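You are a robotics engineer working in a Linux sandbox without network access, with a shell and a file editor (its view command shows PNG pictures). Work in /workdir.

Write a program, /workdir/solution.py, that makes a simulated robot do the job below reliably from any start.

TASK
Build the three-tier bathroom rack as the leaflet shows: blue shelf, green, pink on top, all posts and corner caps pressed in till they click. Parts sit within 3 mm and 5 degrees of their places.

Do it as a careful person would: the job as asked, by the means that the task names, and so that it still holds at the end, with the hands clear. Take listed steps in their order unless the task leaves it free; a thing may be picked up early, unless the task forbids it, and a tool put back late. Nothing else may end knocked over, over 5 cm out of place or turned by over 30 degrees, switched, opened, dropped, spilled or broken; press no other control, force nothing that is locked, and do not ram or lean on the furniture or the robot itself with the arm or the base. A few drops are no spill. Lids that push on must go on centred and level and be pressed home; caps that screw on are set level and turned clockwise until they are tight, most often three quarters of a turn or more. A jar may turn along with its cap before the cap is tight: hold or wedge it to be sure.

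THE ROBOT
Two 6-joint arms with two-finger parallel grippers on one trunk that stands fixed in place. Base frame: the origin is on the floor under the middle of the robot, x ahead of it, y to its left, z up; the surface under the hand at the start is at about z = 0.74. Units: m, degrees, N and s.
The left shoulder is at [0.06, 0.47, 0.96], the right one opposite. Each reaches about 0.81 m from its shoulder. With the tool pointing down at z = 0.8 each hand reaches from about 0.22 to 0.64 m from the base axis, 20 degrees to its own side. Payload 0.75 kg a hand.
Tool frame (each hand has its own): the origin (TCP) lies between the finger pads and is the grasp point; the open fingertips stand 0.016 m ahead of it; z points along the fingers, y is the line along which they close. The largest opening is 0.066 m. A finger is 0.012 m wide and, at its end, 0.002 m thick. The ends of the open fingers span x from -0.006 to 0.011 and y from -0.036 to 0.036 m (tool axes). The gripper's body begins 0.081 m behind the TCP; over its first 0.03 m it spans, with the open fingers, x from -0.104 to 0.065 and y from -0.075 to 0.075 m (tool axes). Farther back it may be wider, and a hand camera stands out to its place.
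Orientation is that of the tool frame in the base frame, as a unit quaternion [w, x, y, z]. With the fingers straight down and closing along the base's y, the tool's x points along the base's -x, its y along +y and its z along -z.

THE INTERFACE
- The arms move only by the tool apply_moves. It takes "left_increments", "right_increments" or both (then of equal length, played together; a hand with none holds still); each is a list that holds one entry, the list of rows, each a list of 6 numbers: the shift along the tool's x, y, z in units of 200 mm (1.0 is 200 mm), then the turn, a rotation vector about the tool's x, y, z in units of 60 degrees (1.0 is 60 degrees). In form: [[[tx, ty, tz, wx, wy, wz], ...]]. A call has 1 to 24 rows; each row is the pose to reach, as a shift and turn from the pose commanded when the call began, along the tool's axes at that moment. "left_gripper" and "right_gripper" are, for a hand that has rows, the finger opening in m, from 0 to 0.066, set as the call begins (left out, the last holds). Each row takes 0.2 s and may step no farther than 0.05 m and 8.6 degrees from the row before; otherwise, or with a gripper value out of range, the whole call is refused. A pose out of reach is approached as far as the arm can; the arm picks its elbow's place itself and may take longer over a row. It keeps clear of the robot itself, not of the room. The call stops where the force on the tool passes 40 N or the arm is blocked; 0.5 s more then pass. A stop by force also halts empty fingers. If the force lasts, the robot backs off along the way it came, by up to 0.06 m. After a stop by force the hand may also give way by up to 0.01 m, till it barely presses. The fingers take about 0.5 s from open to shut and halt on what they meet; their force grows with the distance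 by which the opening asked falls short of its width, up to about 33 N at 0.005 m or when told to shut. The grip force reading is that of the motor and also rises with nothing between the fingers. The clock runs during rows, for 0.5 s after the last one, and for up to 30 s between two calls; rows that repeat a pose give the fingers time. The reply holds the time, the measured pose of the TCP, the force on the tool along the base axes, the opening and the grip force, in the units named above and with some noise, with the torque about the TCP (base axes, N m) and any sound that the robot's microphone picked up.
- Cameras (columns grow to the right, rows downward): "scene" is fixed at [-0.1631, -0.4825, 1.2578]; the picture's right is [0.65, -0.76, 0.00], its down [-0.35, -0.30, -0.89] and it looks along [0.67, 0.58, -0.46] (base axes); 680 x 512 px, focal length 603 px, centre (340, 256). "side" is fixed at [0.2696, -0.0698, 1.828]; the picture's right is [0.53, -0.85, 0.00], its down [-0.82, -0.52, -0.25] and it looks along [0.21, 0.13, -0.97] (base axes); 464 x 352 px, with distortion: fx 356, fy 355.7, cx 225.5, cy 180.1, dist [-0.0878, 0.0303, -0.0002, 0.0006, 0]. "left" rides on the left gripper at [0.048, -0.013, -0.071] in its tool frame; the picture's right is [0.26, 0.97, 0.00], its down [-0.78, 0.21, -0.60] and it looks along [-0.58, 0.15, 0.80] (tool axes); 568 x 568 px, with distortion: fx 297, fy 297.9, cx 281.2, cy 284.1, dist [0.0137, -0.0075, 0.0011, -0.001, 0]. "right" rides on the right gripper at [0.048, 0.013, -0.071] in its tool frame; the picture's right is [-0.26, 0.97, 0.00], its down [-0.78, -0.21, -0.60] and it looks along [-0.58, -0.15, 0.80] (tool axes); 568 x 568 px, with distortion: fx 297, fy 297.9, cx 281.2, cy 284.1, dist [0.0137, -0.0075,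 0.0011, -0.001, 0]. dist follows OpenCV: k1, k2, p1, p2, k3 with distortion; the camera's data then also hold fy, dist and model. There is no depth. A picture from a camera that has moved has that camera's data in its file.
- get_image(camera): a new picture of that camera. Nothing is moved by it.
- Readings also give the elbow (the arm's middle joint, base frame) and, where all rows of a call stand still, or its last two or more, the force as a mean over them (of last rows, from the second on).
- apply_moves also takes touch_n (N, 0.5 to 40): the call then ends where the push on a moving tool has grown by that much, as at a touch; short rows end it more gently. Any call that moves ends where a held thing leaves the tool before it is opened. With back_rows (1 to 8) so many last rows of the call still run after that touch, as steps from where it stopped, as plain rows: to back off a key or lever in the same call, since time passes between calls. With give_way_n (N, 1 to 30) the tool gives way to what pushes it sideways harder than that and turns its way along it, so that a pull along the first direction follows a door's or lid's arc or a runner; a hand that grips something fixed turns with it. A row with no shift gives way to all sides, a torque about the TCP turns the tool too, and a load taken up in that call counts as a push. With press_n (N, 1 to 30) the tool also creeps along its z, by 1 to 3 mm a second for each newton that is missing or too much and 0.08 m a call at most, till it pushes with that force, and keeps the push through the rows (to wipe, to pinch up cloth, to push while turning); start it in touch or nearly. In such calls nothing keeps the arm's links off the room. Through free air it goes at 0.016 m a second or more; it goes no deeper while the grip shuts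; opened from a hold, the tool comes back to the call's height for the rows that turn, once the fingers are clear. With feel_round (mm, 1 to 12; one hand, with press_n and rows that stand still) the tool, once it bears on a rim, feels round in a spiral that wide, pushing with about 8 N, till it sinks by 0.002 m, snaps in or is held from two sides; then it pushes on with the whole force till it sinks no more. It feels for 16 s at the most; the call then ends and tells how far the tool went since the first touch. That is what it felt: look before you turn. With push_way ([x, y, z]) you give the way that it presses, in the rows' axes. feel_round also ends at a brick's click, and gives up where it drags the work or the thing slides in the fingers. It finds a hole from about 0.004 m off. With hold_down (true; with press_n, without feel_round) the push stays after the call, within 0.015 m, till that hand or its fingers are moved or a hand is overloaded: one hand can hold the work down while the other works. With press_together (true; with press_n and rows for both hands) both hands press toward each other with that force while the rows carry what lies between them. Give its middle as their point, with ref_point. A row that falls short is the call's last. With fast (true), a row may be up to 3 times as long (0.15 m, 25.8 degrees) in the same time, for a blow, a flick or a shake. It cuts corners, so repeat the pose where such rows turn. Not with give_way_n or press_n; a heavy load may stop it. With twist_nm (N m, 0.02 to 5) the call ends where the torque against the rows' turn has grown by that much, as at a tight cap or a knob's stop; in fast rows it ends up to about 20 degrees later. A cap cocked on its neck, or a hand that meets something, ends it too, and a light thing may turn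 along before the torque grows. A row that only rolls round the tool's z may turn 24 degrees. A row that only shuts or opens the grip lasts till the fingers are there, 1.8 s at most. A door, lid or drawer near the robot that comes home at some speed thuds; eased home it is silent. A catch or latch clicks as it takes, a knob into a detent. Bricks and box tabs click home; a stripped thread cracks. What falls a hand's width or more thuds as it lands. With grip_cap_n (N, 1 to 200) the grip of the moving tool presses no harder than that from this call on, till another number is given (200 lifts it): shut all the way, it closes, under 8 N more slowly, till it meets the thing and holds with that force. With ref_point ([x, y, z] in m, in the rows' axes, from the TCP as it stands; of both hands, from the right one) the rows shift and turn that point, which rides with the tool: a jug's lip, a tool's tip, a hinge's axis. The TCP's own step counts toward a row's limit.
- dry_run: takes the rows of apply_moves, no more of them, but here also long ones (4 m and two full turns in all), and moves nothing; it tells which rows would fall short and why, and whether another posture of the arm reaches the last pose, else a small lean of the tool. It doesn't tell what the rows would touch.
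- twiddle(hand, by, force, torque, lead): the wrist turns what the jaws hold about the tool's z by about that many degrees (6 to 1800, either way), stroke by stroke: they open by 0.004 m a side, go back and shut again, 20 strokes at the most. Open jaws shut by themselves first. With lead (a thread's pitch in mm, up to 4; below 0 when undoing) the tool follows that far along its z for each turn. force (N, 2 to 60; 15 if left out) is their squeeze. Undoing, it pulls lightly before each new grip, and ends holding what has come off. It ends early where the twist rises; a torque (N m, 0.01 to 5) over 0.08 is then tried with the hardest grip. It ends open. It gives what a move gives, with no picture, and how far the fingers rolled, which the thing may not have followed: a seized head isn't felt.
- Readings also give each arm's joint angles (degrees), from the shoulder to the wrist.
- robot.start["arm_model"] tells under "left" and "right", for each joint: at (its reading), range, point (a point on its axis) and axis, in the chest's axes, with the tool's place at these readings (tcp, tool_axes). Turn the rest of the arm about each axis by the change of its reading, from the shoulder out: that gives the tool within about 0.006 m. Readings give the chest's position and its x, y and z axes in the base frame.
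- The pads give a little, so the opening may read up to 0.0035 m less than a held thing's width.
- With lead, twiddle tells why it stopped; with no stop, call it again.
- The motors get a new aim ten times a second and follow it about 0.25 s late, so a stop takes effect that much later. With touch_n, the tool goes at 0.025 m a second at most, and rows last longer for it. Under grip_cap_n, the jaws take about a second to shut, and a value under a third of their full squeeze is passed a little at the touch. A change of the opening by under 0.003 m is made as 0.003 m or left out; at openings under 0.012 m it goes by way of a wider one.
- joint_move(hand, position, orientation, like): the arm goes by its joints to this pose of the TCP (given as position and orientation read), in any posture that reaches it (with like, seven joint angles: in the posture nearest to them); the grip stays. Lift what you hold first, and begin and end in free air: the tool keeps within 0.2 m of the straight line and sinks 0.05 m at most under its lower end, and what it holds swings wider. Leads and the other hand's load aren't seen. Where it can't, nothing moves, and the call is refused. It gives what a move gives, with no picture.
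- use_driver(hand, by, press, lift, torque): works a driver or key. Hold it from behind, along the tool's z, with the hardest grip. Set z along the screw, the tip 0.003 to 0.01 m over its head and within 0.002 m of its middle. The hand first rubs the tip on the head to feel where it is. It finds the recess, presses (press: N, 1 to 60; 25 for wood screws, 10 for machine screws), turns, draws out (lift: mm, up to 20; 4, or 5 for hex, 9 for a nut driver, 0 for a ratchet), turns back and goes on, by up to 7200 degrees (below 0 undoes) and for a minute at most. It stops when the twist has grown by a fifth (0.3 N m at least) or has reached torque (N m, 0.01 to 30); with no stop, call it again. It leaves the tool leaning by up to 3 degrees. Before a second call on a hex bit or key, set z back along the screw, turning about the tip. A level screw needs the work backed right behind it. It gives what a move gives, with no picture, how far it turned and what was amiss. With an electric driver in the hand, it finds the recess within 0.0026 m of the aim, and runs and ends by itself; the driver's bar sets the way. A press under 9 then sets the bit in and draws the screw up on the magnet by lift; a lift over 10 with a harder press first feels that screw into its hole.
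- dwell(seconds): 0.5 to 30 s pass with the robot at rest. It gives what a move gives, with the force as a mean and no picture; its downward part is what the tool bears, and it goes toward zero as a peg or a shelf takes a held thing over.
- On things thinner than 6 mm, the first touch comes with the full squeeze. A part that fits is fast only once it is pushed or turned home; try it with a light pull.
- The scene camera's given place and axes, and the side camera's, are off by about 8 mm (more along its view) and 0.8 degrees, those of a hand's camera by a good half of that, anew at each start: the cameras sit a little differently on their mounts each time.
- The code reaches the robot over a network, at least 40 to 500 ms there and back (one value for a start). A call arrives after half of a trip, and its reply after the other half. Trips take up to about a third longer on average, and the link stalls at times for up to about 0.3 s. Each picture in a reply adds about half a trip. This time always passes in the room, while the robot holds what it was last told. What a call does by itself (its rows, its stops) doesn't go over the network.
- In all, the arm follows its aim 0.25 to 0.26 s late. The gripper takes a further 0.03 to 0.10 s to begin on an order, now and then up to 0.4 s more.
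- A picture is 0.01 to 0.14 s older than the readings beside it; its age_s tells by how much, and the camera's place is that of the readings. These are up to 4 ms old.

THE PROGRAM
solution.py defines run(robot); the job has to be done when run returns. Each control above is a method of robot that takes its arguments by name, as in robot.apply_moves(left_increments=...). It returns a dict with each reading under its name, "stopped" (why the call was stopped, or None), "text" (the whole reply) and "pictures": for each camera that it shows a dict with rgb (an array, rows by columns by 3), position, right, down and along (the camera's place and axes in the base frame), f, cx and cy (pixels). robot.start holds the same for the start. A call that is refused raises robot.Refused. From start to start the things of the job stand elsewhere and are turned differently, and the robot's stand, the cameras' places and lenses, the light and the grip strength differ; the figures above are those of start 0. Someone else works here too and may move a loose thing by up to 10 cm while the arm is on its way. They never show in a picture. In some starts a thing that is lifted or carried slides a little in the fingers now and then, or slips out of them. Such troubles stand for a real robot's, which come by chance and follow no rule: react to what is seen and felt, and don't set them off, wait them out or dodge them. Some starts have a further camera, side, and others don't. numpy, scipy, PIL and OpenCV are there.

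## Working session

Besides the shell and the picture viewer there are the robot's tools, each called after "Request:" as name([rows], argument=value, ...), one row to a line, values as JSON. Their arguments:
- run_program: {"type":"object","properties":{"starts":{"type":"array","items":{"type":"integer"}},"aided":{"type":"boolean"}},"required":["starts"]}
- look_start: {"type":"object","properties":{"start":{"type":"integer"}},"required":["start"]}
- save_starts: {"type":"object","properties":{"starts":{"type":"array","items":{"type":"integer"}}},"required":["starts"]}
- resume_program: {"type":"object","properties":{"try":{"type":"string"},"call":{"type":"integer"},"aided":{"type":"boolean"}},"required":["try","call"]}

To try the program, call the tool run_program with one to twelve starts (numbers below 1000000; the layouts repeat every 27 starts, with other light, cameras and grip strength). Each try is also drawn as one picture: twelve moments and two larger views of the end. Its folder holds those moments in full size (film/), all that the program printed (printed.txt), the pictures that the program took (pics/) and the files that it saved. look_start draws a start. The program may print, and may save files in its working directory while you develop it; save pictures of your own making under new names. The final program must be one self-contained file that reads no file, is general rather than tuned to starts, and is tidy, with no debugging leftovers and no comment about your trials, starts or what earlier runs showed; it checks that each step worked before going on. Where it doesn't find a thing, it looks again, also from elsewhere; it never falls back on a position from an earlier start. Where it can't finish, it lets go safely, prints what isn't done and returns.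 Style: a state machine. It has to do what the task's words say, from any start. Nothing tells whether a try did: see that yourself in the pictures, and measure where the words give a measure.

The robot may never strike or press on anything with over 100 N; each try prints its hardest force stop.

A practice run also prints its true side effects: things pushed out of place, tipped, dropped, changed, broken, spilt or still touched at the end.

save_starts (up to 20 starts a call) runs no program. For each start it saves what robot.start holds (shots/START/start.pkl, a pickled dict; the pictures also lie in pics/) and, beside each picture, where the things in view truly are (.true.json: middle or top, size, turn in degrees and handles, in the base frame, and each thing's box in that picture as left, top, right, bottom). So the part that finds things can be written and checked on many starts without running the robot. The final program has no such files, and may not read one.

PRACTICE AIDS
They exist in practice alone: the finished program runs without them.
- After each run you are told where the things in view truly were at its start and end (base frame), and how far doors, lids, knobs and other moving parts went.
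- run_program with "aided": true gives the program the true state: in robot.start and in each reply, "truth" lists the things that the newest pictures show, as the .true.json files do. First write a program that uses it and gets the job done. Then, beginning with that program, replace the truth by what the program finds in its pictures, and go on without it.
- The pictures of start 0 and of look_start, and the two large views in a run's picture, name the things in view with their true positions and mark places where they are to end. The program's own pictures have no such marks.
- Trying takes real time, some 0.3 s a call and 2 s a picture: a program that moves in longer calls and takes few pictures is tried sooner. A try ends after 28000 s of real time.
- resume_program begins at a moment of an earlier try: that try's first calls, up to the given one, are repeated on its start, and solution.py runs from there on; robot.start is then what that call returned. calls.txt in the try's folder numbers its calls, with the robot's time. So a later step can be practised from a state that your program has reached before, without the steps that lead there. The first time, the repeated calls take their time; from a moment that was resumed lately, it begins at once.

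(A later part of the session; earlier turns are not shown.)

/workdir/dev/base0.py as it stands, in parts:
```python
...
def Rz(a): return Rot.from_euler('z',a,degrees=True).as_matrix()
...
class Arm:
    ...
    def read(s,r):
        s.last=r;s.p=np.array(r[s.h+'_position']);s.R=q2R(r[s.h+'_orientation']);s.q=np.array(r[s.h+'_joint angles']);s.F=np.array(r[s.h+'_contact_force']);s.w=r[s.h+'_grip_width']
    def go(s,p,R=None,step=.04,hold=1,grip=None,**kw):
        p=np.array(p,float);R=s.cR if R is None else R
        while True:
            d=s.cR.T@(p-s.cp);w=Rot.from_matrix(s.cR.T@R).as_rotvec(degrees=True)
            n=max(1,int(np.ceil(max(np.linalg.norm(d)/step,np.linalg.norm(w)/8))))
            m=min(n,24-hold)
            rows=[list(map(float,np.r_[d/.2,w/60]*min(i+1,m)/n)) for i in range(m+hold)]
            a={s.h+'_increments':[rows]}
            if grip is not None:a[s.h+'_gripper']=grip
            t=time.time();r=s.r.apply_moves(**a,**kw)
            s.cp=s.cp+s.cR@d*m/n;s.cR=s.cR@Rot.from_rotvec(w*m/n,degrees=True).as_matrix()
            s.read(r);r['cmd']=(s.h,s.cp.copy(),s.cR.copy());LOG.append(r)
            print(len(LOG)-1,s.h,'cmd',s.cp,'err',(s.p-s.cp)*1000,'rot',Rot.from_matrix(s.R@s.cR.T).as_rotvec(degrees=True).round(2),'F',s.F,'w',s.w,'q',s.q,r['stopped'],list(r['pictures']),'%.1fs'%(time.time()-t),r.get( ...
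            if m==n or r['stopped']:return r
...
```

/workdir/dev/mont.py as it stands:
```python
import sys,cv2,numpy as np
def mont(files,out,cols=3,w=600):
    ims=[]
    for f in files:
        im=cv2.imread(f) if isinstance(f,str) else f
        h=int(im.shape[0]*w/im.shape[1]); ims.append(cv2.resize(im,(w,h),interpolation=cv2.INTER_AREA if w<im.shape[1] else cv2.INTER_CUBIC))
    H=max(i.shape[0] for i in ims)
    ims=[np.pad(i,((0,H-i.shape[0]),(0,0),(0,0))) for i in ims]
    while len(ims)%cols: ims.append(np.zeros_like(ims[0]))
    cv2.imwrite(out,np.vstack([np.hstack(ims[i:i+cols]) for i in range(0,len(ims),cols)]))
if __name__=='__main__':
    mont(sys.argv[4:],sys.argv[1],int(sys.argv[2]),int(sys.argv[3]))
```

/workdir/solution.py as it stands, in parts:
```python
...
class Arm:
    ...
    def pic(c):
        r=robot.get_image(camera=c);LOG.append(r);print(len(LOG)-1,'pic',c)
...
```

View /workdir/v/a.png

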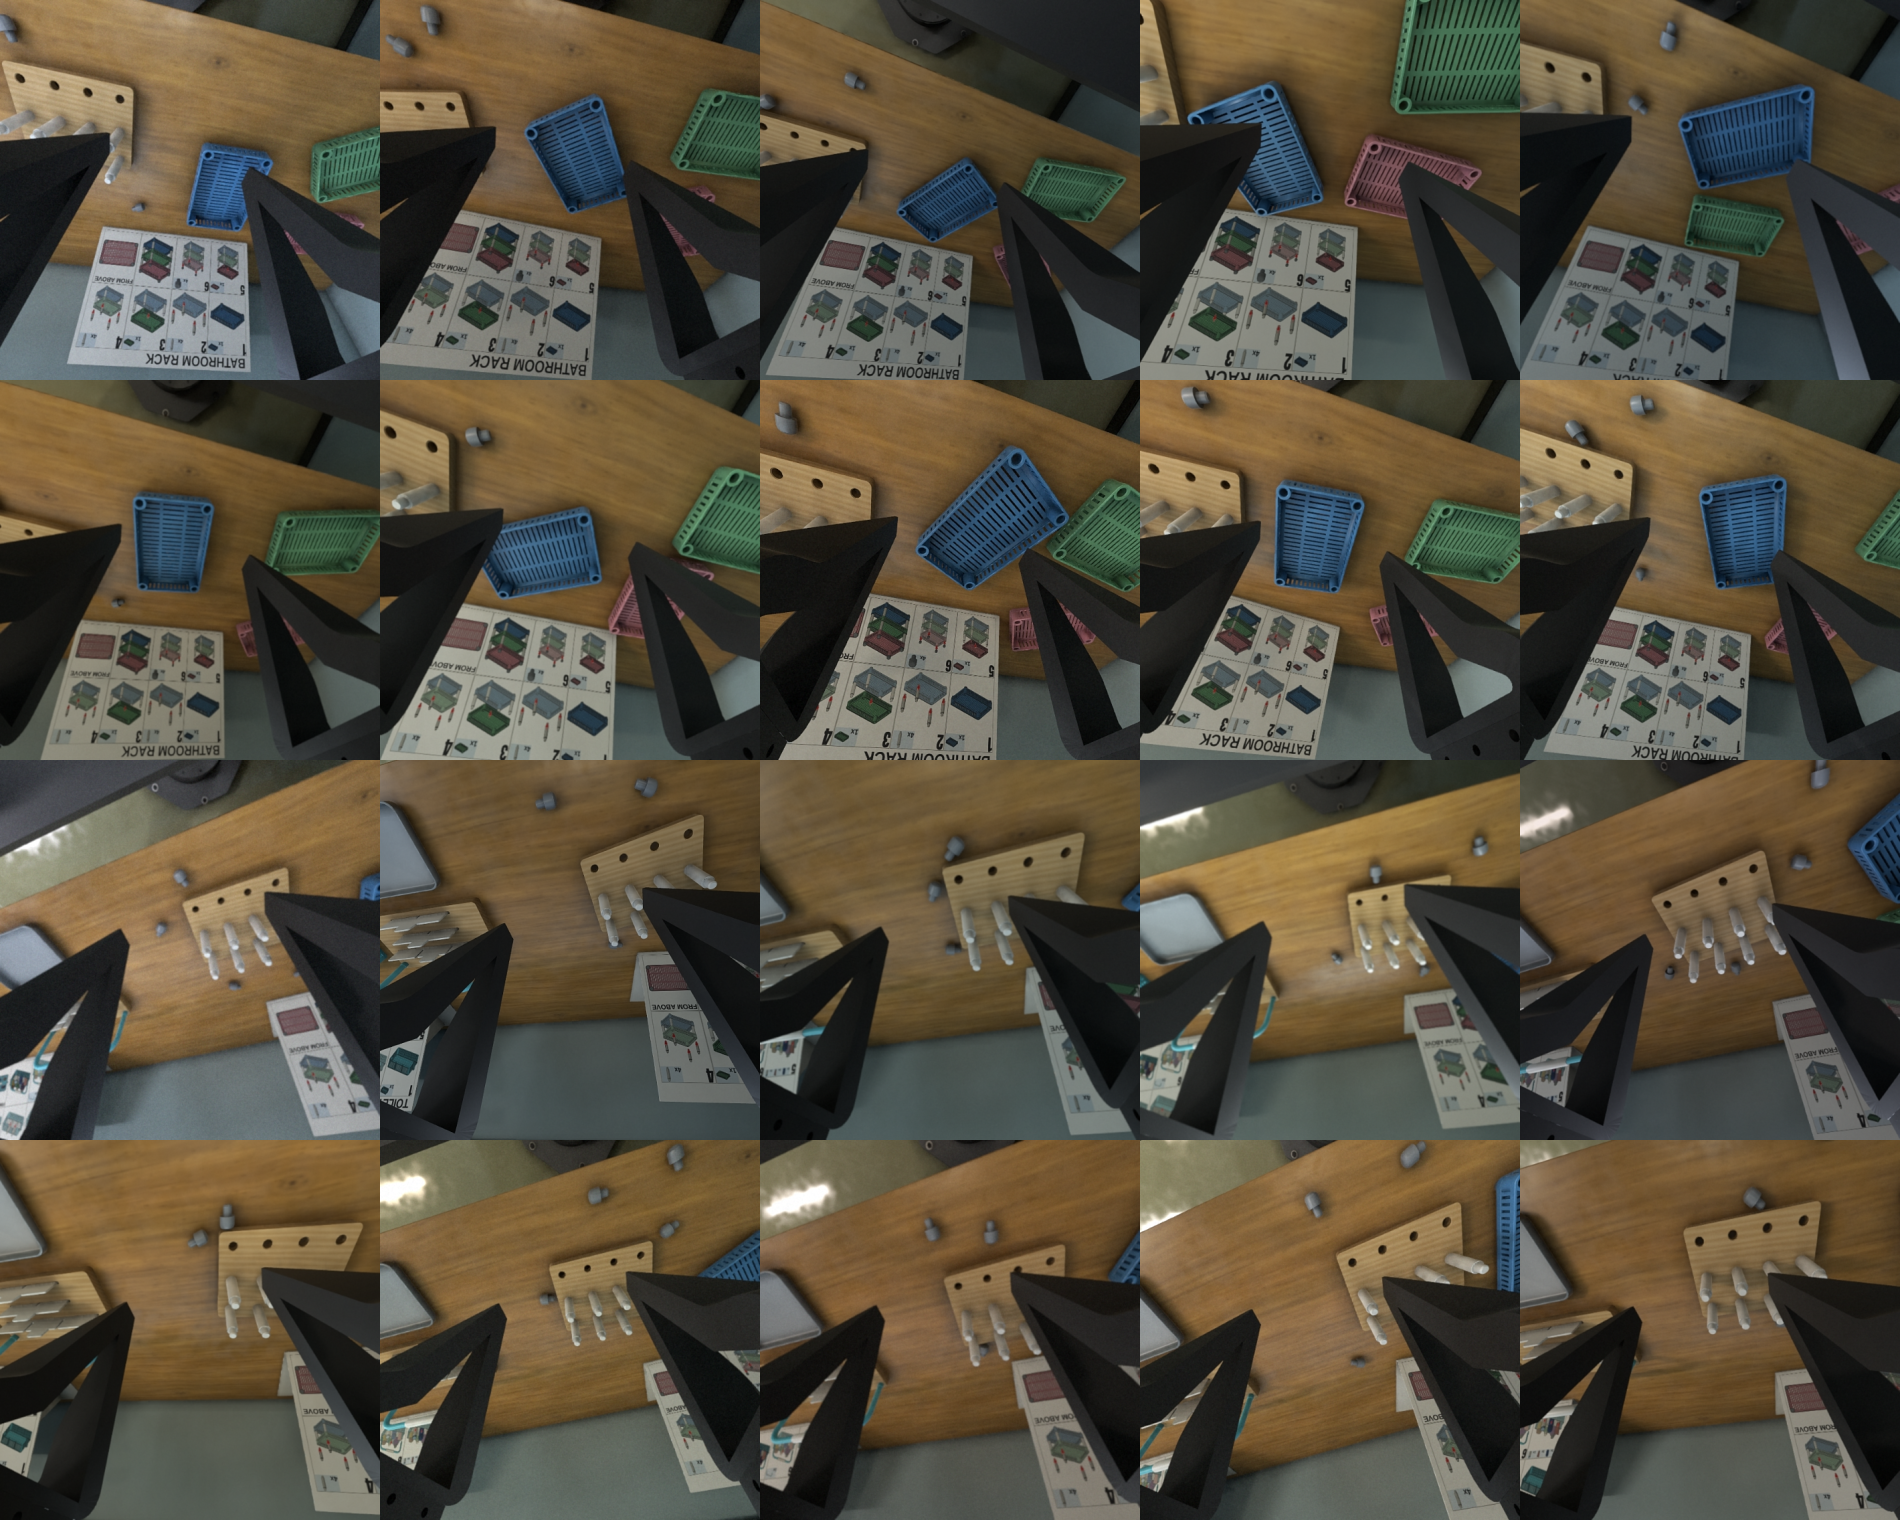

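```bash
cd /workdir; cat > dev/meas.py <<'E'
import sys,pickle,cv2,numpy as np
sys.path.insert(0,'dev')
from base0 import *
from scipy.optimize import least_squares
L=pickle.load(open('runs/005_start0/log.pkl','rb'))
p=L[2]['pictures']['left']
K=np.array([[p['f'],0,p['cx']],[0,p['fy'],p['cy']],[0,0,1]]);D=p['dist']
def z(x,y): return (120+(x+.5)/5-.5,70+(y+.5)/5-.5)
# points on the outer rim lines: (pixel, axis, value)
obs=[(z(300,150),1,.07),(z(1440,580),1,.07),(z(85,230),0,-.105),(z(75,500),0,-.105),(z(200,1020),1,-.07),(z(1040,1262),1,-.07),(z(1520,712),0,.105),(z(1190,1225),0,.105)]
uv=np.array([o[0] for o in obs]);rays=np.c_[cv2.undistortPoints(uv[:,None],K,D)[:,0],np.ones(len(uv))]
Rc=np.array([p['right'],p['down'],p['along']]).T
Rs=Rz(83);c=Rs.T@(p['position']-[.467,.086,.782]);Rcs=Rs.T@Rc
def onplane(x,r,zz=0):
    R=Rot.from_rotvec(x[:3]).as_matrix()@Rcs;o=c+x[3:];d=r@R.T;return o+d*((zz-o[2])/d[:,2])[:,None]
print(onplane(np.zeros(6),rays))
s=least_squares(lambda x:[P[o[1]]-o[2] for P,o in zip(onplane(x,rays),obs)],np.zeros(6));print(s.x,s.fun)
R=Rot.from_rotvec(s.x[:3]).as_matrix()@Rcs;o=c+s.x[3:]
ims=[]
for zz in (0,-.031):
    X,Y=np.meshgrid(np.arange(-115,115,1/7)/1000,np.arange(80,-80,-1/7)/1000)
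    P=(np.stack([X,Y,X*0+zz],-1).reshape(-1,3)-o)@R
    u=cv2.projectPoints(P,np.zeros(3),np.zeros(3),K,D)[0].reshape(*X.shape,2).astype(np.float32)
    im=cv2.convertScaleAbs(cv2.remap(p['rgb'][...,::-1].copy(),u[...,0],u[...,1],cv2.INTER_CUBIC),alpha=2)
    for x in range(-110,111,10): cv2.line(im,((x+115)*7,0),((x+115)*7,20),(255,255,255));cv2.putText(im,str(x),((x+115)*7,35),0,.5,(255,255,255))
    for y in range(-70,71,10): cv2.line(im,(0,(80-y)*7),(20,(80-y)*7),(255,255,255));cv2.putText(im,str(y),(22,(80-y)*7),0,.5,(255,255,255))
    ims.append(im)
cv2.imwrite('v/a.png',ims[0]);cv2.imwrite('v/b.png',ims[1])
E
python3 dev/meas.py
```

```text
[[-0.0797  0.0698  0.    ]
 [ 0.0838  0.0785  0.    ]
 [-0.1038  0.0506  0.    ]
 [-0.1019  0.0152  0.    ]
 [-0.0727 -0.0703  0.    ]
 [ 0.0933 -0.0662  0.    ]
 [ 0.1073  0.0662  0.    ]
 [ 0.1158 -0.0458  0.    ]]
[ 0.0171  0.0464 -0.0628  0.0141 -0.0067  0.0008] [ 0.0001 -0.0002  0.     -0.0001  0.      0.0001 -0.0001  0.0001]
```

View /workdir/v/a.png

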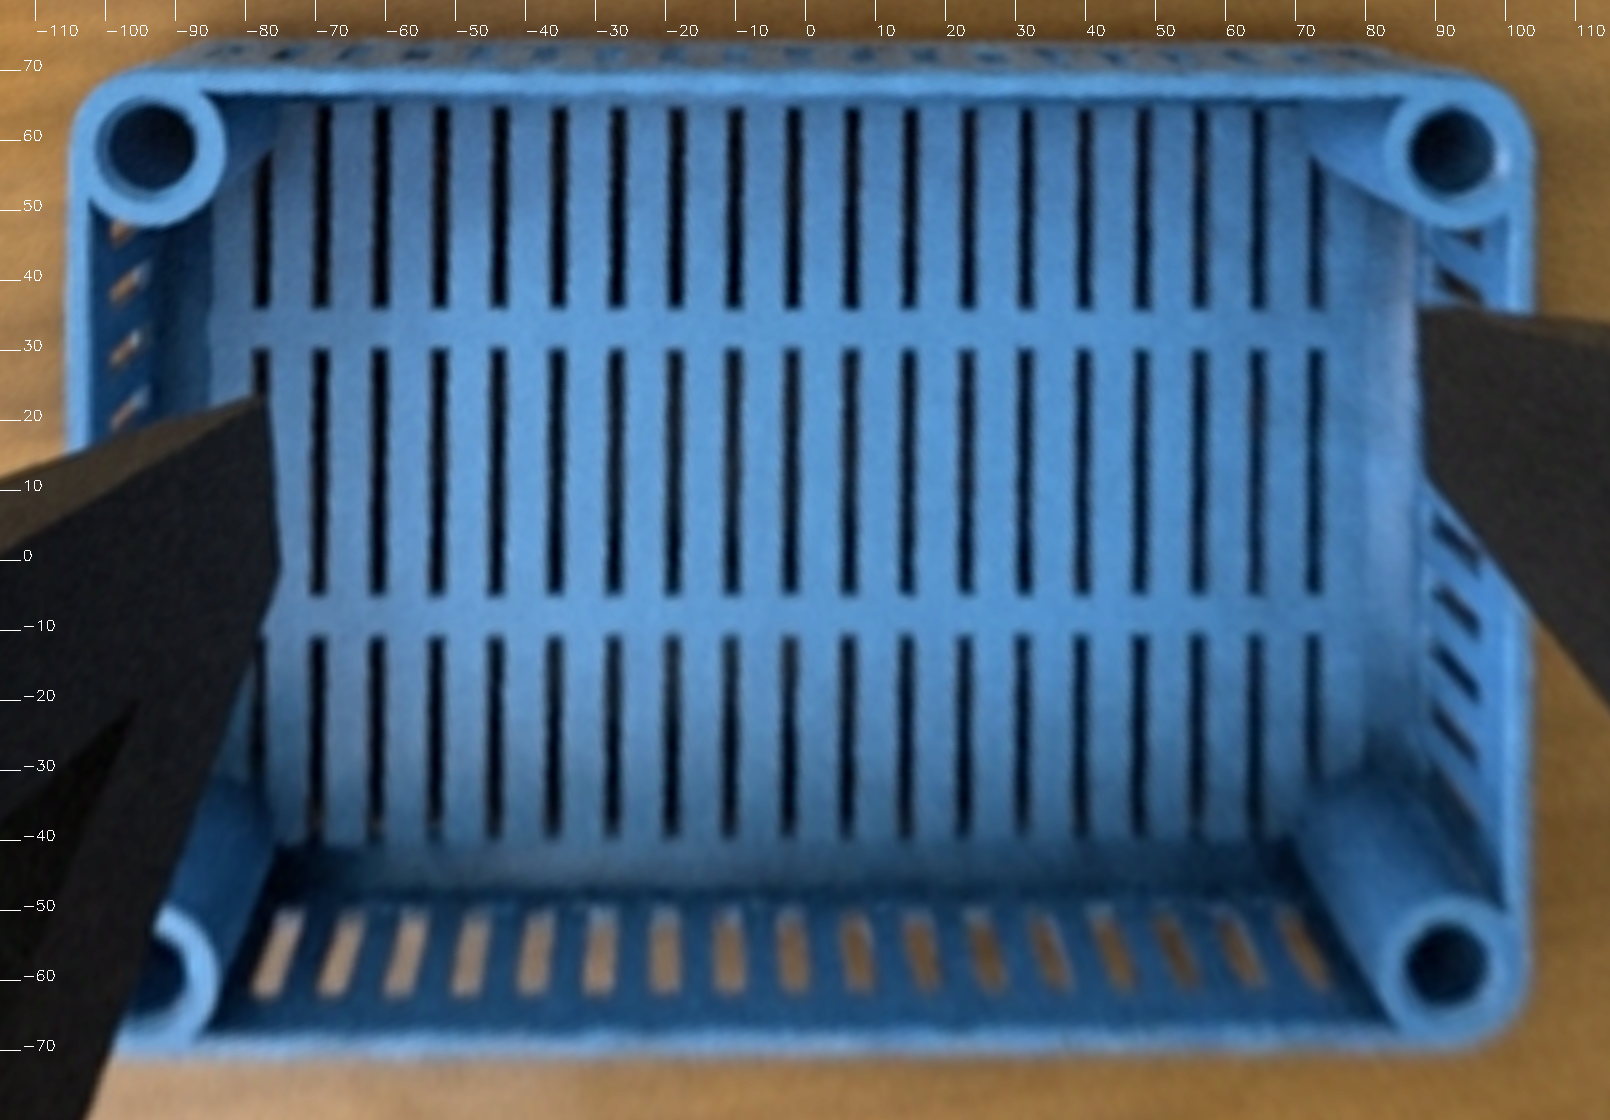

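View /workdir/v/b.png

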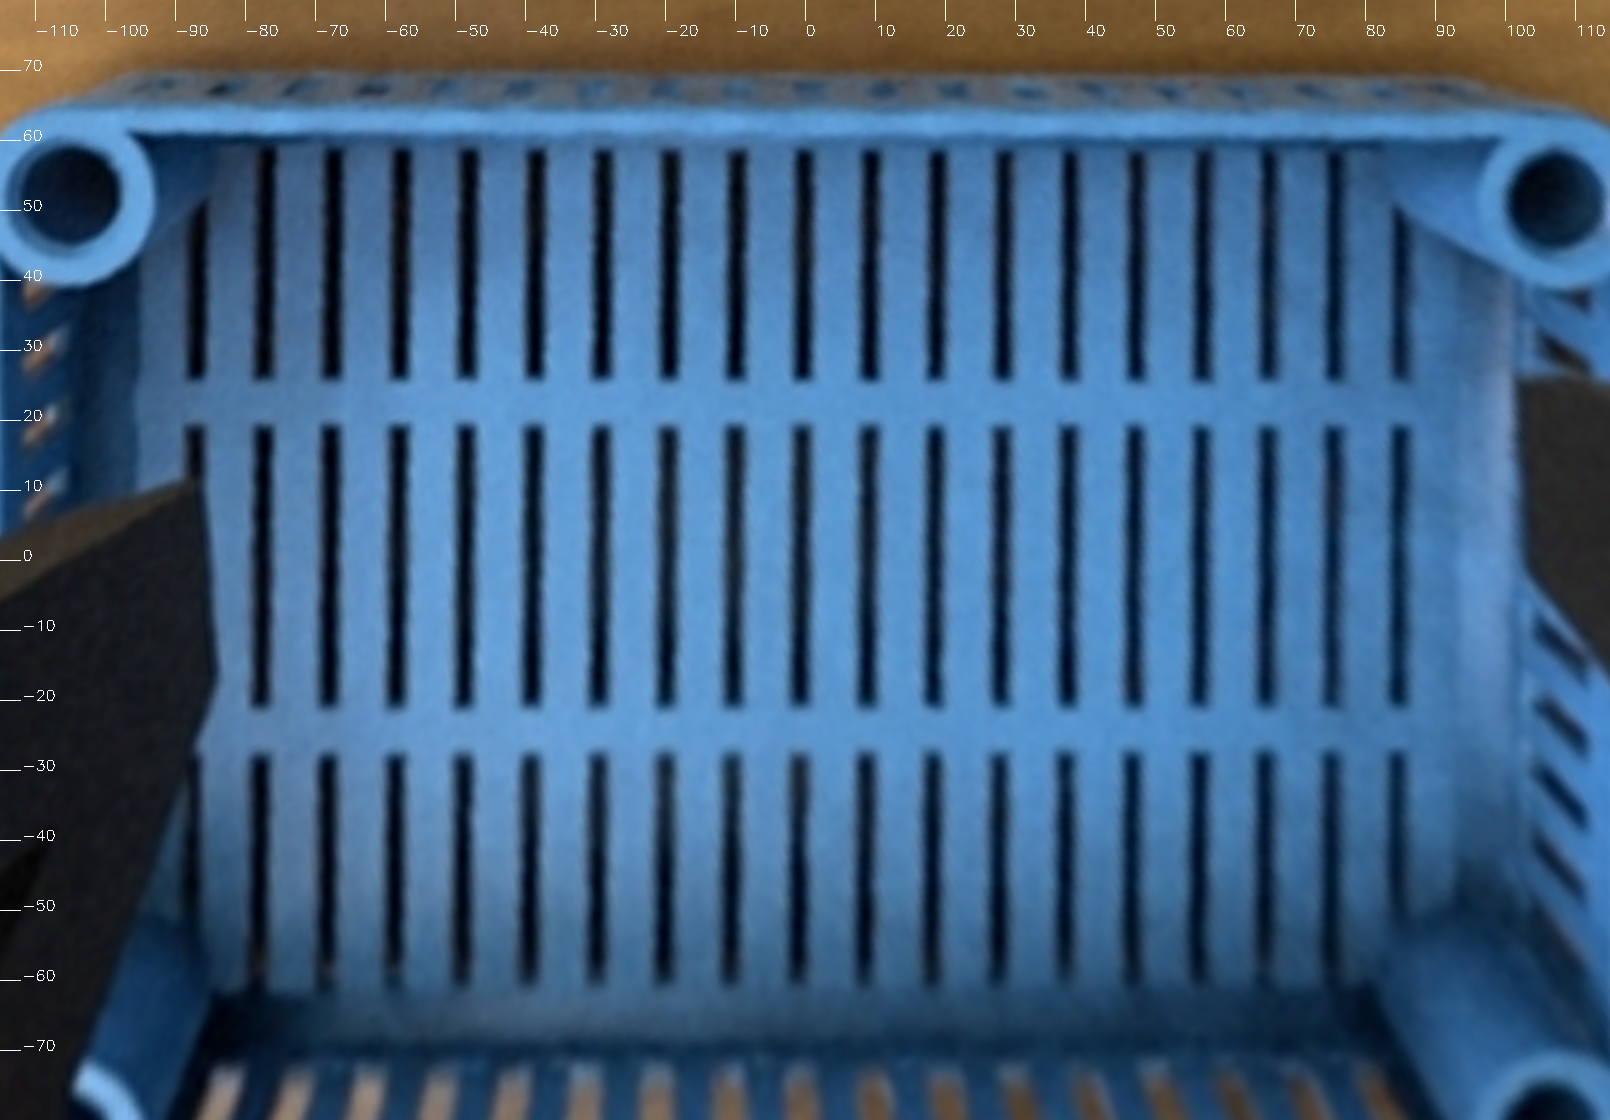

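```bash
cd /workdir; mkdir -p src; cat > src/10_geometry.py <<'E'
# ---------------------------------------------------------------- geometry
# Poses are 4x4 matrices. Lengths are in metres, angles in radians.

MM = 0.001
DEG = np.pi / 180
X, Y, Z = np.eye(3)


def norm(v):
    return float(np.linalg.norm(v))


def unit(v):
    v = np.asarray(v, float)
    return v / np.maximum(np.linalg.norm(v, axis=-1, keepdims=True), 1e-12)


def skew(v):
    return np.array([[0, -v[2], v[1]], [v[2], 0, -v[0]], [-v[1], v[0], 0]])


def turn(w):
    """Rotation matrix of a rotation vector."""
    a = norm(w)
    if a < 1e-12:
        return np.eye(3)
    k = skew(np.asarray(w) / a)
    return np.eye(3) + np.sin(a) * k + (1 - np.cos(a)) * (k @ k)


def turn_vector(R):
    return Rotation.from_matrix(R).as_rotvec()


def turn_between(a, b):
    """The shortest rotation that takes direction a to direction b."""
    c = np.cross(unit(a), unit(b))
    angle = np.arctan2(norm(c), unit(a) @ unit(b))
    return turn((unit(c) if norm(c) > 1e-9 else frame_along(a)[:, 0]) * angle)


def angle_between(a, b):
    return float(np.arccos(np.clip(unit(a) @ unit(b), -1, 1)))


def frame_along(z, x=None):
    """Axes with the given z, and x as near to the given x as may be."""
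    z = unit(z)
    if x is None:
        x = X if abs(z[0]) < 0.8 else Y
    y = unit(np.cross(z, x))
    return np.column_stack([np.cross(y, z), y, z])


def pose(R=None, p=(0, 0, 0)):
    T = np.eye(4)
    if R is not None:
        T[:3, :3] = R
    T[:3, 3] = p
    return T


def inverse(T):
    return pose(T[:3, :3].T, -T[:3, :3].T @ T[:3, 3])


def carry(T, P):
    return np.asarray(P) @ T[:3, :3].T + T[:3, 3]


def shifted(T, d):
    return pose(T[:3, :3], T[:3, 3] + d)


def nudged(T, x):
    """T shifted by x[:3] and turned about its own origin by x[3:]."""
    return pose(turn(x[3:]) @ T[:3, :3], T[:3, 3] + x[:3])


def gap(A, B):
    """The nudge that takes pose B to pose A."""
    return np.r_[A[:3, 3] - B[:3, 3], turn_vector(A[:3, :3] @ B[:3, :3].T)]


def flat_pose(x, y, z, yaw):
    return pose(turn(Z * yaw), (x, y, z))


def heading(v):
    return float(np.arctan2(v[1], v[0]))


def level(angle):
    return np.array([np.cos(angle), np.sin(angle), 0.0])


def wrapped(angle, period=2 * np.pi):
    return (angle + period / 2) % period - period / 2


E
cat > dev/vis0.py <<'E'
import numpy as np,cv2
from scipy.spatial.transform import Rotation
exec(open('/workdir/src/10_geometry.py').read())
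class View:
    def __init__(self,pic):
        self.rgb=np.asarray(pic['rgb'],np.float32)
        self.f=np.array([pic['f'],pic.get('fy',pic['f'])]);self.c=np.array([pic['cx'],pic['cy']])
        self.dist=np.asarray(pic.get('dist',np.zeros(5)),float)
        u,_,v=np.linalg.svd(np.column_stack([pic['right'],pic['down'],pic['along']]))
        self.T=pose(u@v,pic['position'])
    def project(self,P):
        z=np.maximum(P[...,2],1e-3);x=np.clip(P[...,0]/z,-1.7,1.7);y=np.clip(P[...,1]/z,-1.7,1.7)
        k1,k2,p1,p2,k3=self.dist;r=x*x+y*y;g=1+r*(k1+r*(k2+r*k3))
        return np.stack([x*g+2*p1*x*y+p2*(r+2*x*x),y*g+p1*(r+2*y*y)+2*p2*x*y],-1)*self.f+self.c
    def rays(self,uv):
        K=np.array([[self.f[0],0,self.c[0]],[0,self.f[1],self.c[1]],[0,0,1]])
        n=cv2.undistortPoints(np.asarray(uv,float).reshape(-1,1,2),K,self.dist)[:,0]
        return np.c_[n,np.ones(len(n))]
def sample(img,uv):
    uv=uv.astype(np.float32)
    return cv2.remap(img,uv[...,0],uv[...,1],cv2.INTER_CUBIC,borderMode=cv2.BORDER_REPLICATE)
def edges(chan,uv,n,reach):
    s=np.arange(-reach-1,reach+1.01,.5);t=np.c_[-n[:,1],n[:,0]]
    line=uv[:,None]+n[:,None]*s[None,:,None]
    prof=sum(sample(chan,line+k*t[:,None]) for k in(-1,0,1))/3
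    g=prof[:,2:]-prof[:,:-2];s=s[1:-1]
    peak=(g[:,1:-1]>=g[:,2:])&(g[:,1:-1]>g[:,:-2])
    sc=np.where(peak,g[:,1:-1],0)*np.exp(-.5*(s[1:-1]/reach)**2)
    i=sc.argmax(1)+1;k=np.arange(len(i));a,b,c=g[k,i-1],g[k,i],g[k,i+1]
    return s[i]+.25*np.clip((a-c)/np.minimum(a-2*b+c,-1e-6),-1,1),np.where(sc.max(1)>0,b,0)
def normals(v,P,D,S):
    uv=v.project(P);t=unit(v.project(P+D*1e-4)-uv);n=np.c_[-t[:,1],t[:,0]]
    return uv,n*np.sign(((v.project(P+S*1e-4)-uv)*n).sum(1))[:,None]
PAR=dict(L=105,W=70,hx=93,hy=58,rim=3.2,rt=10.5,rch=7.5,rh=6.3,dch=1.3,df=31,pitch=9.5,sw=2.9,y1=20.3,y2=26.5,y3=60)
def shelf(p):
    out=[]
    def line(a,b,side,kind,n):
        a,b=np.array(a,float),np.array(b,float)
        for t in (np.arange(n)+.5)/n: out.append((a+(b-a)*t,unit(b-a),side,kind))
    def arc(c,r,a0,a1,sg,kind,n):
        for a in a0+(a1-a0)*(np.arange(n)+.5)/n: out.append((np.array(c)+r*level(a),level(a+np.pi/2),sg*level(a),kind))
    for s in(1,-1):
        line((-90,s*p['W'],0),(90,s*p['W'],0),-s*Y,0,40);line((s*p['L'],-55,0),(s*p['L'],55,0),-s*X,0,25)
        line((-82,s*(p['W']-p['rim']),0),(82,s*(p['W']-p['rim']),0),s*Y,1,30);line((s*(p['L']-p['rim']),-47,0),(s*(p['L']-p['rim']),47,0),s*X,1,18)
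        for t in(1,-1):
            c=(s*p['hx'],t*p['hy'],0);a=np.arctan2(t,s)
            arc(c,p['L']-p['hx'],a-.8,a+.8,-1,0,6);arc(c,p['rt'],a+np.pi-1.5,a+np.pi+1.5,-1,2,10)
            arc(c,p['rch'],0,2*np.pi,1,3,16);arc((c[0],c[1],-p['dch']),p['rh'],0,2*np.pi,1,4,16)
    for i in range(-9,10):
        x=i*p['pitch'];z=-p['df']
        for y0,y1 in((-p['y3'],-p['y2']),(-p['y1'],p['y1']),(p['y2'],p['y3'])):
            for s in(1,-1): line((x+s*p['sw']/2,y0+2,z),(x+s*p['sw']/2,y1-2,z),s*X,5,3)
            line((x-1,y0,z),(x+1,y0,z),-Y,6,1);line((x-1,y1,z),(x+1,y1,z),Y,6,1)
    P,D,S,K=map(np.array,zip(*out))
    return P*MM,D,S,K
def shelf_vis(P,K,eye):
    ok=np.ones(len(P),bool);fl=K>=5
    top=P+(eye-P)*(-P[:,2]/(eye[2]-P[:,2]))[:,None]
    ok&=~fl|((np.abs(top[:,0])<.099)&(np.abs(top[:,1])<.064))
    for s in(1,-1):
        for t in(1,-1):
            c=np.array([s*.093,t*.058]);d=top[:,:2]-P[:,:2];u=np.clip(((c-P[:,:2])*d).sum(1)/np.maximum((d*d).sum(1),1e-12),0,1)
            ok&=~fl|(np.linalg.norm(P[:,:2]+d*u[:,None]-c,axis=1)>.013)
    return ok
TINT={'blue':(-1,0,1),'green':(-1,1.2,-.2),'pink':(.5,-1.2,.9)}
def chan_of(v,col): 
    c=v.rgb@np.array(TINT[col],np.float32)
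    return cv2.GaussianBlur(np.maximum(c,-10)+0.25*v.rgb[...,{'blue':2,'green':1,'pink':2}[col]],(0,0),.6)
def free_mask(v,col):
    r=cv2.GaussianBlur(v.rgb,(0,0),1.);dark=(r.max(2)-r.min(2)<12)&(r.max(2)<60)
    dark=cv2.morphologyEx(dark.astype(np.uint8),cv2.MORPH_OPEN,np.ones((17,17),np.uint8))
    m=1-cv2.dilate(dark,np.ones((11,11),np.uint8));m[:4]=0;m[-4:]=0;m[:,:4]=0;m[:,-4:]=0
    return m
def measure(v,chan,mask,T,model,reach):
    P,D,S,K=model;Pc=carry(T,P);R=T[:3,:3]
    uv,n=normals(v,Pc,D@R.T,S@R.T)
    ij=np.clip(np.rint(uv).astype(int),0,mask.shape[0]-1)
    ok=shelf_vis(P,K,inverse(T)[:3,3])&(Pc[:,2]>.02)&(mask[ij[:,1],ij[:,0]]>0)
    idx=np.nonzero(ok)[0]
    if len(idx)<10: return idx,None,None,None
    d,g=edges(chan,uv[idx],n[idx],reach)
    return idx,uv[idx]+n[idx]*d[:,None],n[idx],g
def fit(v,chan,mask,T,model,reaches=(8,6,4,3,2,2),kinds=None):
    for r in reaches:
        idx,m,n,g=measure(v,chan,mask,T,model,r)
        if m is None: return T,0,0
        w0=np.clip(g/np.percentile(g,70),0,1)
        if kinds is not None and r>3: w0=w0*np.isin(model[3][idx],kinds)
        for it in range(4):
            Pc=carry(T,model[0][idx]);e=((m-v.project(Pc))*n).sum(1)
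            a=np.c_[n*v.f/Pc[:,2:],-(n*v.f*Pc[:,:2]).sum(1)/Pc[:,2]**2]
            Jm=np.c_[a,np.cross(Pc-T[:3,3],a)]
            w=w0/(1+(e/(r/4))**2)
            H=(Jm*w[:,None]).T@Jm+np.diag([1/.01**2]*3+[1/.05**2]*3)
            T=nudged(T,np.linalg.solve(H,(Jm*w[:,None]).T@e))
    return T,(w0*(np.abs(e)<.8)).sum(),len(idx)
def draw(v,T,P,s=2,im=None,col=(0,255,255)):
    if im is None: im=cv2.resize(np.clip(v.rgb[...,::-1]*(200/np.percentile(v.rgb.max(2),95)),0,255).astype(np.uint8),None,fx=s,fy=s,interpolation=cv2.INTER_CUBIC)
    for u in v.project(carry(T,P)): cv2.circle(im,tuple(np.rint(((u+.5)*s-.5)*4).astype(int)),4,col,-1,cv2.LINE_AA,2)
    return im
def search(v,chan,mask,T0,model,Rw):
    best=None
    for dx in(-.018,-.009,0,.009,.018):
        for dy in(-.016,-.008,0,.008,.016):
            T=nudged(T0,np.r_[T0[:3,:3]@[dx,dy,0],0,0,0])
            T,sc,n=fit(v,chan,mask,T,model,(12,8,6,4,3,2,2),(0,1,2,3,4,6))
            if best is None or sc>best[1]:best=(T,sc,n)
    return best
E
cat > dev/fitshelf.py <<'E'
import sys,pickle;sys.path.insert(0,'dev')
from vis0 import *
from mont import mont
from scipy.optimize import least_squares
L=pickle.load(open('runs/005_start0/log.pkl','rb'))
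W={'blue':flat_pose(.467,.086,.782,83*DEG),'green':flat_pose(.36,.454,.774,83*DEG),'pink':flat_pose(.581,.376,.774,18*DEG)}
data=[];ims=[];M=shelf(PAR)
for i,col in((0,'blue'),(2,'blue'),(4,'blue'),(12,'blue'),(14,'blue'),(21,'green'),(21,'pink'),(25,'pink')):
    v=View(L[i]['pictures']['left']);c=chan_of(v,col);m=free_mask(v,col)
    T,sc,n=search(v,c,m,inverse(v.T)@W[col],M,None)
    g=gap(W[col]@inverse(T),v.T);print(i,col,round(sc),n,(g[:3]*1000).round(1),(g[3:]/DEG).round(2))
    data.append([v,c,m,T]);ims.append(draw(v,T,M[0][shelf_vis(M[0],M[3],inverse(T)[:3,3])]))
mont(ims,'v/a.png',4,480)
pickle.dump(data,open('v/data.pkl','wb'))
E
python3 dev/fitshelf.py
```

```text
0 blue 537 789 [ 7.   8.3 -1.4] [-1.21  1.24 -3.33]
2 blue 486 747 [ 7.2  8.2 -1. ] [-1.45  0.99 -3.06]
4 blue 154 689 [13.6  6.  -1.3] [-1.62 -0.63 -2.74]
12 blue 132 477 [-4.5 -4.9 -8.3] [-1.49 -3.04 -1.61]
14 blue 144 613 [ 1.9 -3.3 -6.1] [-4.81 -1.26  0.75]
21 green 318 510 [ 7.2  3.2 -3.4] [-2.45  0.05 -1.43]
21 pink 430 646 [10.2  7.1 -1.7] [-3.05  0.33 -2.38]
25 pink 403 566 [ 9.4  9.3 -0.2] [-2.33  0.34 -2.71]
```

View /workdir/v/a.png

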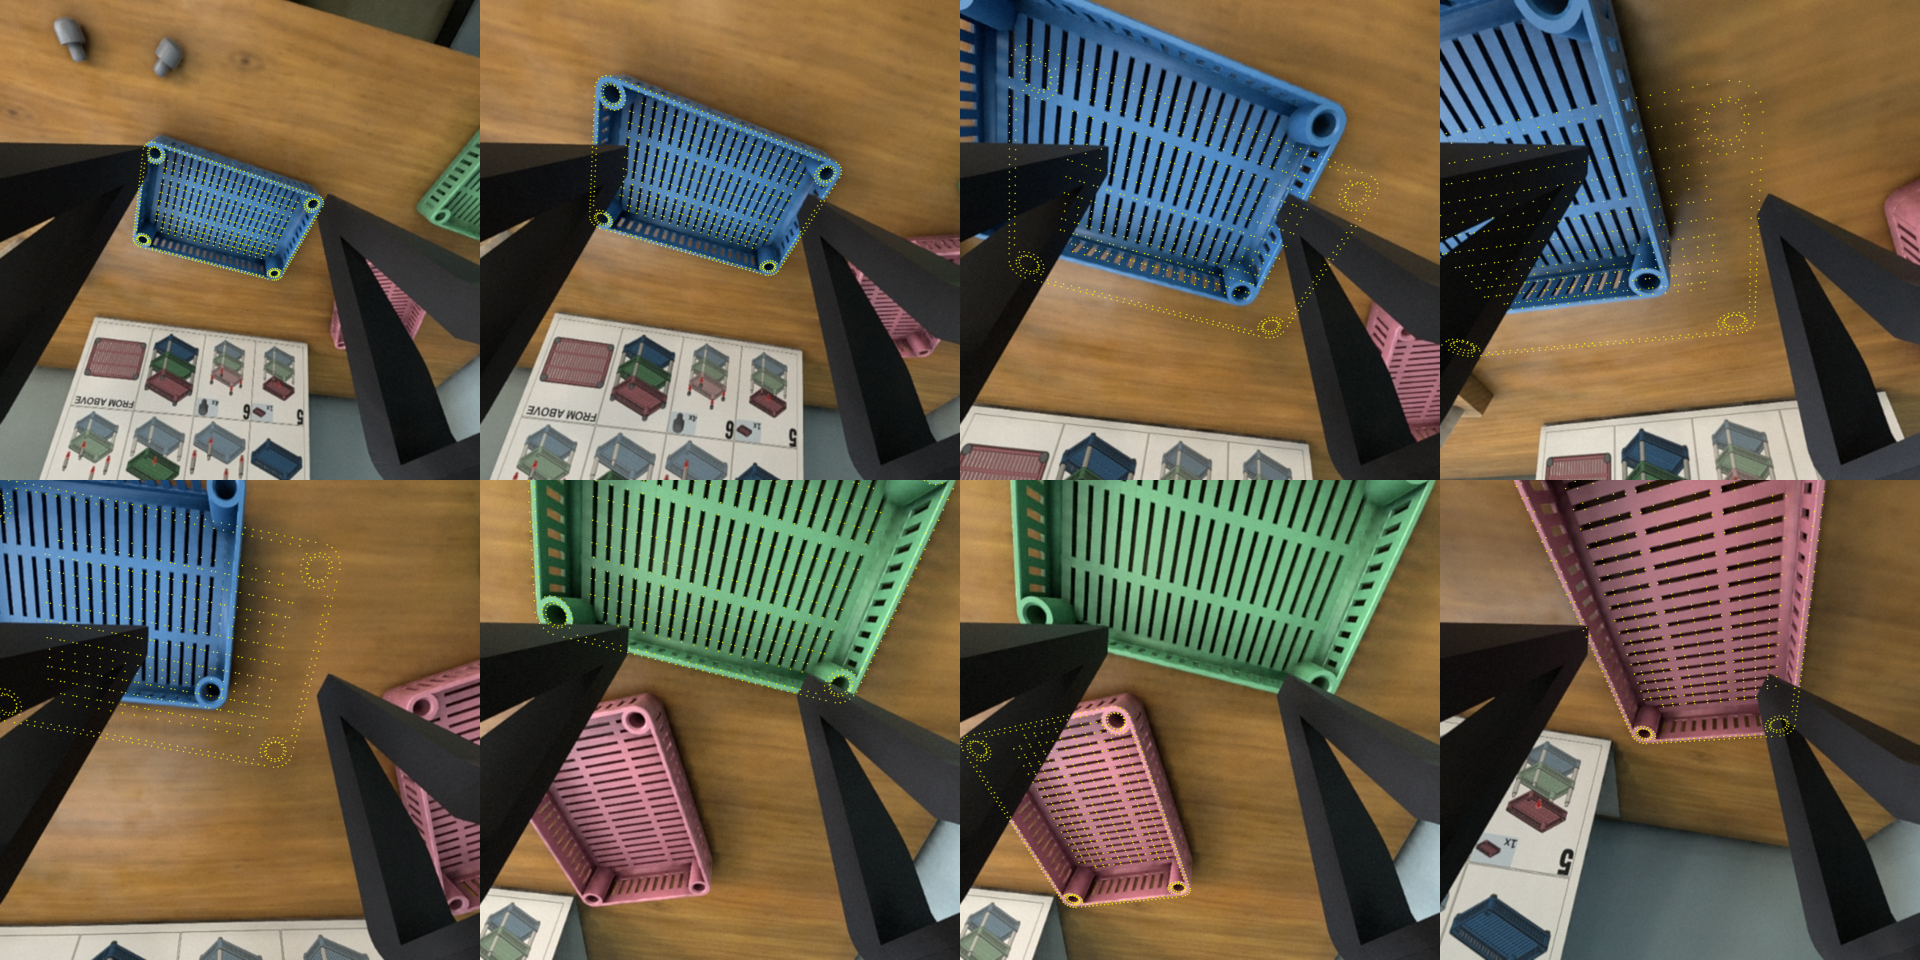

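```bash
cd /workdir; cat > dev/fitshelf.py <<'E'
import sys,pickle;sys.path.insert(0,'dev')
from vis0 import *
from mont import mont
from scipy.optimize import least_squares
L=pickle.load(open('runs/005_start0/log.pkl','rb'))
W={'blue':flat_pose(.467,.086,.782,83*DEG),'green':flat_pose(.36,.454,.774,83*DEG),'pink':flat_pose(.581,.376,.774,18*DEG)}
data=[];ims=[];M=shelf(PAR)
for i,col in((0,'blue'),(2,'blue'),(4,'blue'),(12,'blue'),(14,'blue'),(21,'green'),(21,'pink'),(25,'pink')):
    if i==4: W['blue']=flat_pose(.427,.051,.782,84*DEG)
    v=View(L[i]['pictures']['left']);c=chan_of(v,col);m=free_mask(v,col)
    T0=inverse(nudged(v.T,np.r_[.008,.008,-.001,np.array([-2,.5,-2.8])*DEG]))@W[col]
    T,sc,n=search(v,c,m,T0,M,None)
    g=gap(W[col]@inverse(T),v.T);print(i,col,round(sc),n,(g[:3]*1000).round(1),(g[3:]/DEG).round(2))
    data.append([v,c,m,T])
names=[k for k in PAR if k not in('L',)];par=dict(PAR)
for rep in range(3):
    M=shelf(par);obs=[measure(v,c,m,T,M,2) for v,c,m,T in data]
    def res(x,full=False):
        p=dict(par);p.update(zip(names,x[:len(names)]));P=shelf(p)[0];out=[]
        for k,((v,c,m,T),(idx,mm,n,g)) in enumerate(zip(data,obs)):
            TT=nudged(T,x[len(names)+6*k:][:6]*1e-3)
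            out.append(((mm-v.project(carry(TT,P[idx])))*n).sum(1)*np.sqrt(np.clip(g/np.percentile(g,70),0,1)))
        return out if full else np.concatenate(out)
    s=least_squares(res,np.r_[[par[k] for k in names],np.zeros(6*len(data))],loss='cauchy',f_scale=.3,diff_step=None,max_nfev=8)
    par.update(zip(names,s.x))
    for k,d in enumerate(data): d[3]=nudged(d[3],s.x[len(names)+6*k:][:6]*1e-3)
    print({k:round(float(a),2) for k,a in par.items()},[round(float(np.median(np.abs(r))),2) for r in res(s.x*np.r_[np.ones(len(names)),np.zeros(6*len(data))],True)])
M=shelf(par)
for v,c,m,T in data: ims.append(draw(v,T,M[0][shelf_vis(M[0],M[3],inverse(T)[:3,3])],3))
cv2.imwrite('v/a.png',ims[2][:1150,300:1500])
E
python3 dev/fitshelf.py
```

```text
0 blue 541 789 [ 7.   8.3 -1.4] [-1.22  1.23 -3.33]
2 blue 487 747 [ 7.2  8.2 -1. ] [-1.45  0.99 -3.06]
4 blue 360 589 [ 5.9  6.3 -0.8] [-1.89  0.58 -2.41]
12 blue 157 266 [ 5.1  1.7 -0.5] [-1.48  0.12 -1.39]
14 blue 302 419 [ 7.9  6.4 -2.3] [-3.07  1.37 -2.88]
21 green 317 510 [ 7.2  3.2 -3.4] [-2.45  0.05 -1.43]
21 pink 430 646 [10.2  7.1 -1.7] [-3.05  0.33 -2.38]
25 pink 401 566 [ 9.4  9.3 -0.2] [-2.33  0.35 -2.71]
{'L': 105.0, 'W': 70.39, 'hx': 93.61, 'hy': 58.91, 'rim': 3.43, 'rt': 10.84, 'rch': 6.56, 'rh': 6.08, 'dch': 1.08, 'df': 29.9, 'pitch': 9.54, 'sw': 2.75, 'y1': 20.31, 'y2': 26.53, 'y3': 59.18} [0.17, 0.12, 0.18, 0.25, 0.13, 0.13, 0.14, 0.15]
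{'L': 105.0, 'W': 70.09, 'hx': 93.59, 'hy': 58.64, 'rim': 3.47, 'rt': 10.74, 'rch': 6.17, 'rh': 6.07, 'dch': 0.72, 'df': 29.73, 'pitch': 9.54, 'sw': 2.75, 'y1': 20.01, 'y2': 26.45, 'y3': 58.9} [0.16, 0.1, 0.17, 0.14, 0.12, 0.11, 0.14, 0.13]
{'L': 105.0, 'W': 70.2, 'hx': 93.56, 'hy': 58.73, 'rim': 3.49, 'rt': 10.73, 'rch': 6.13, 'rh': 6.08, 'dch': 0.67, 'df': 29.69, 'pitch': 9.54, 'sw': 2.75, 'y1': 20.02, 'y2': 26.47, 'y3': 58.91} [0.16, 0.1, 0.12, 0.15, 0.12, 0.1, 0.14, 0.1]
```

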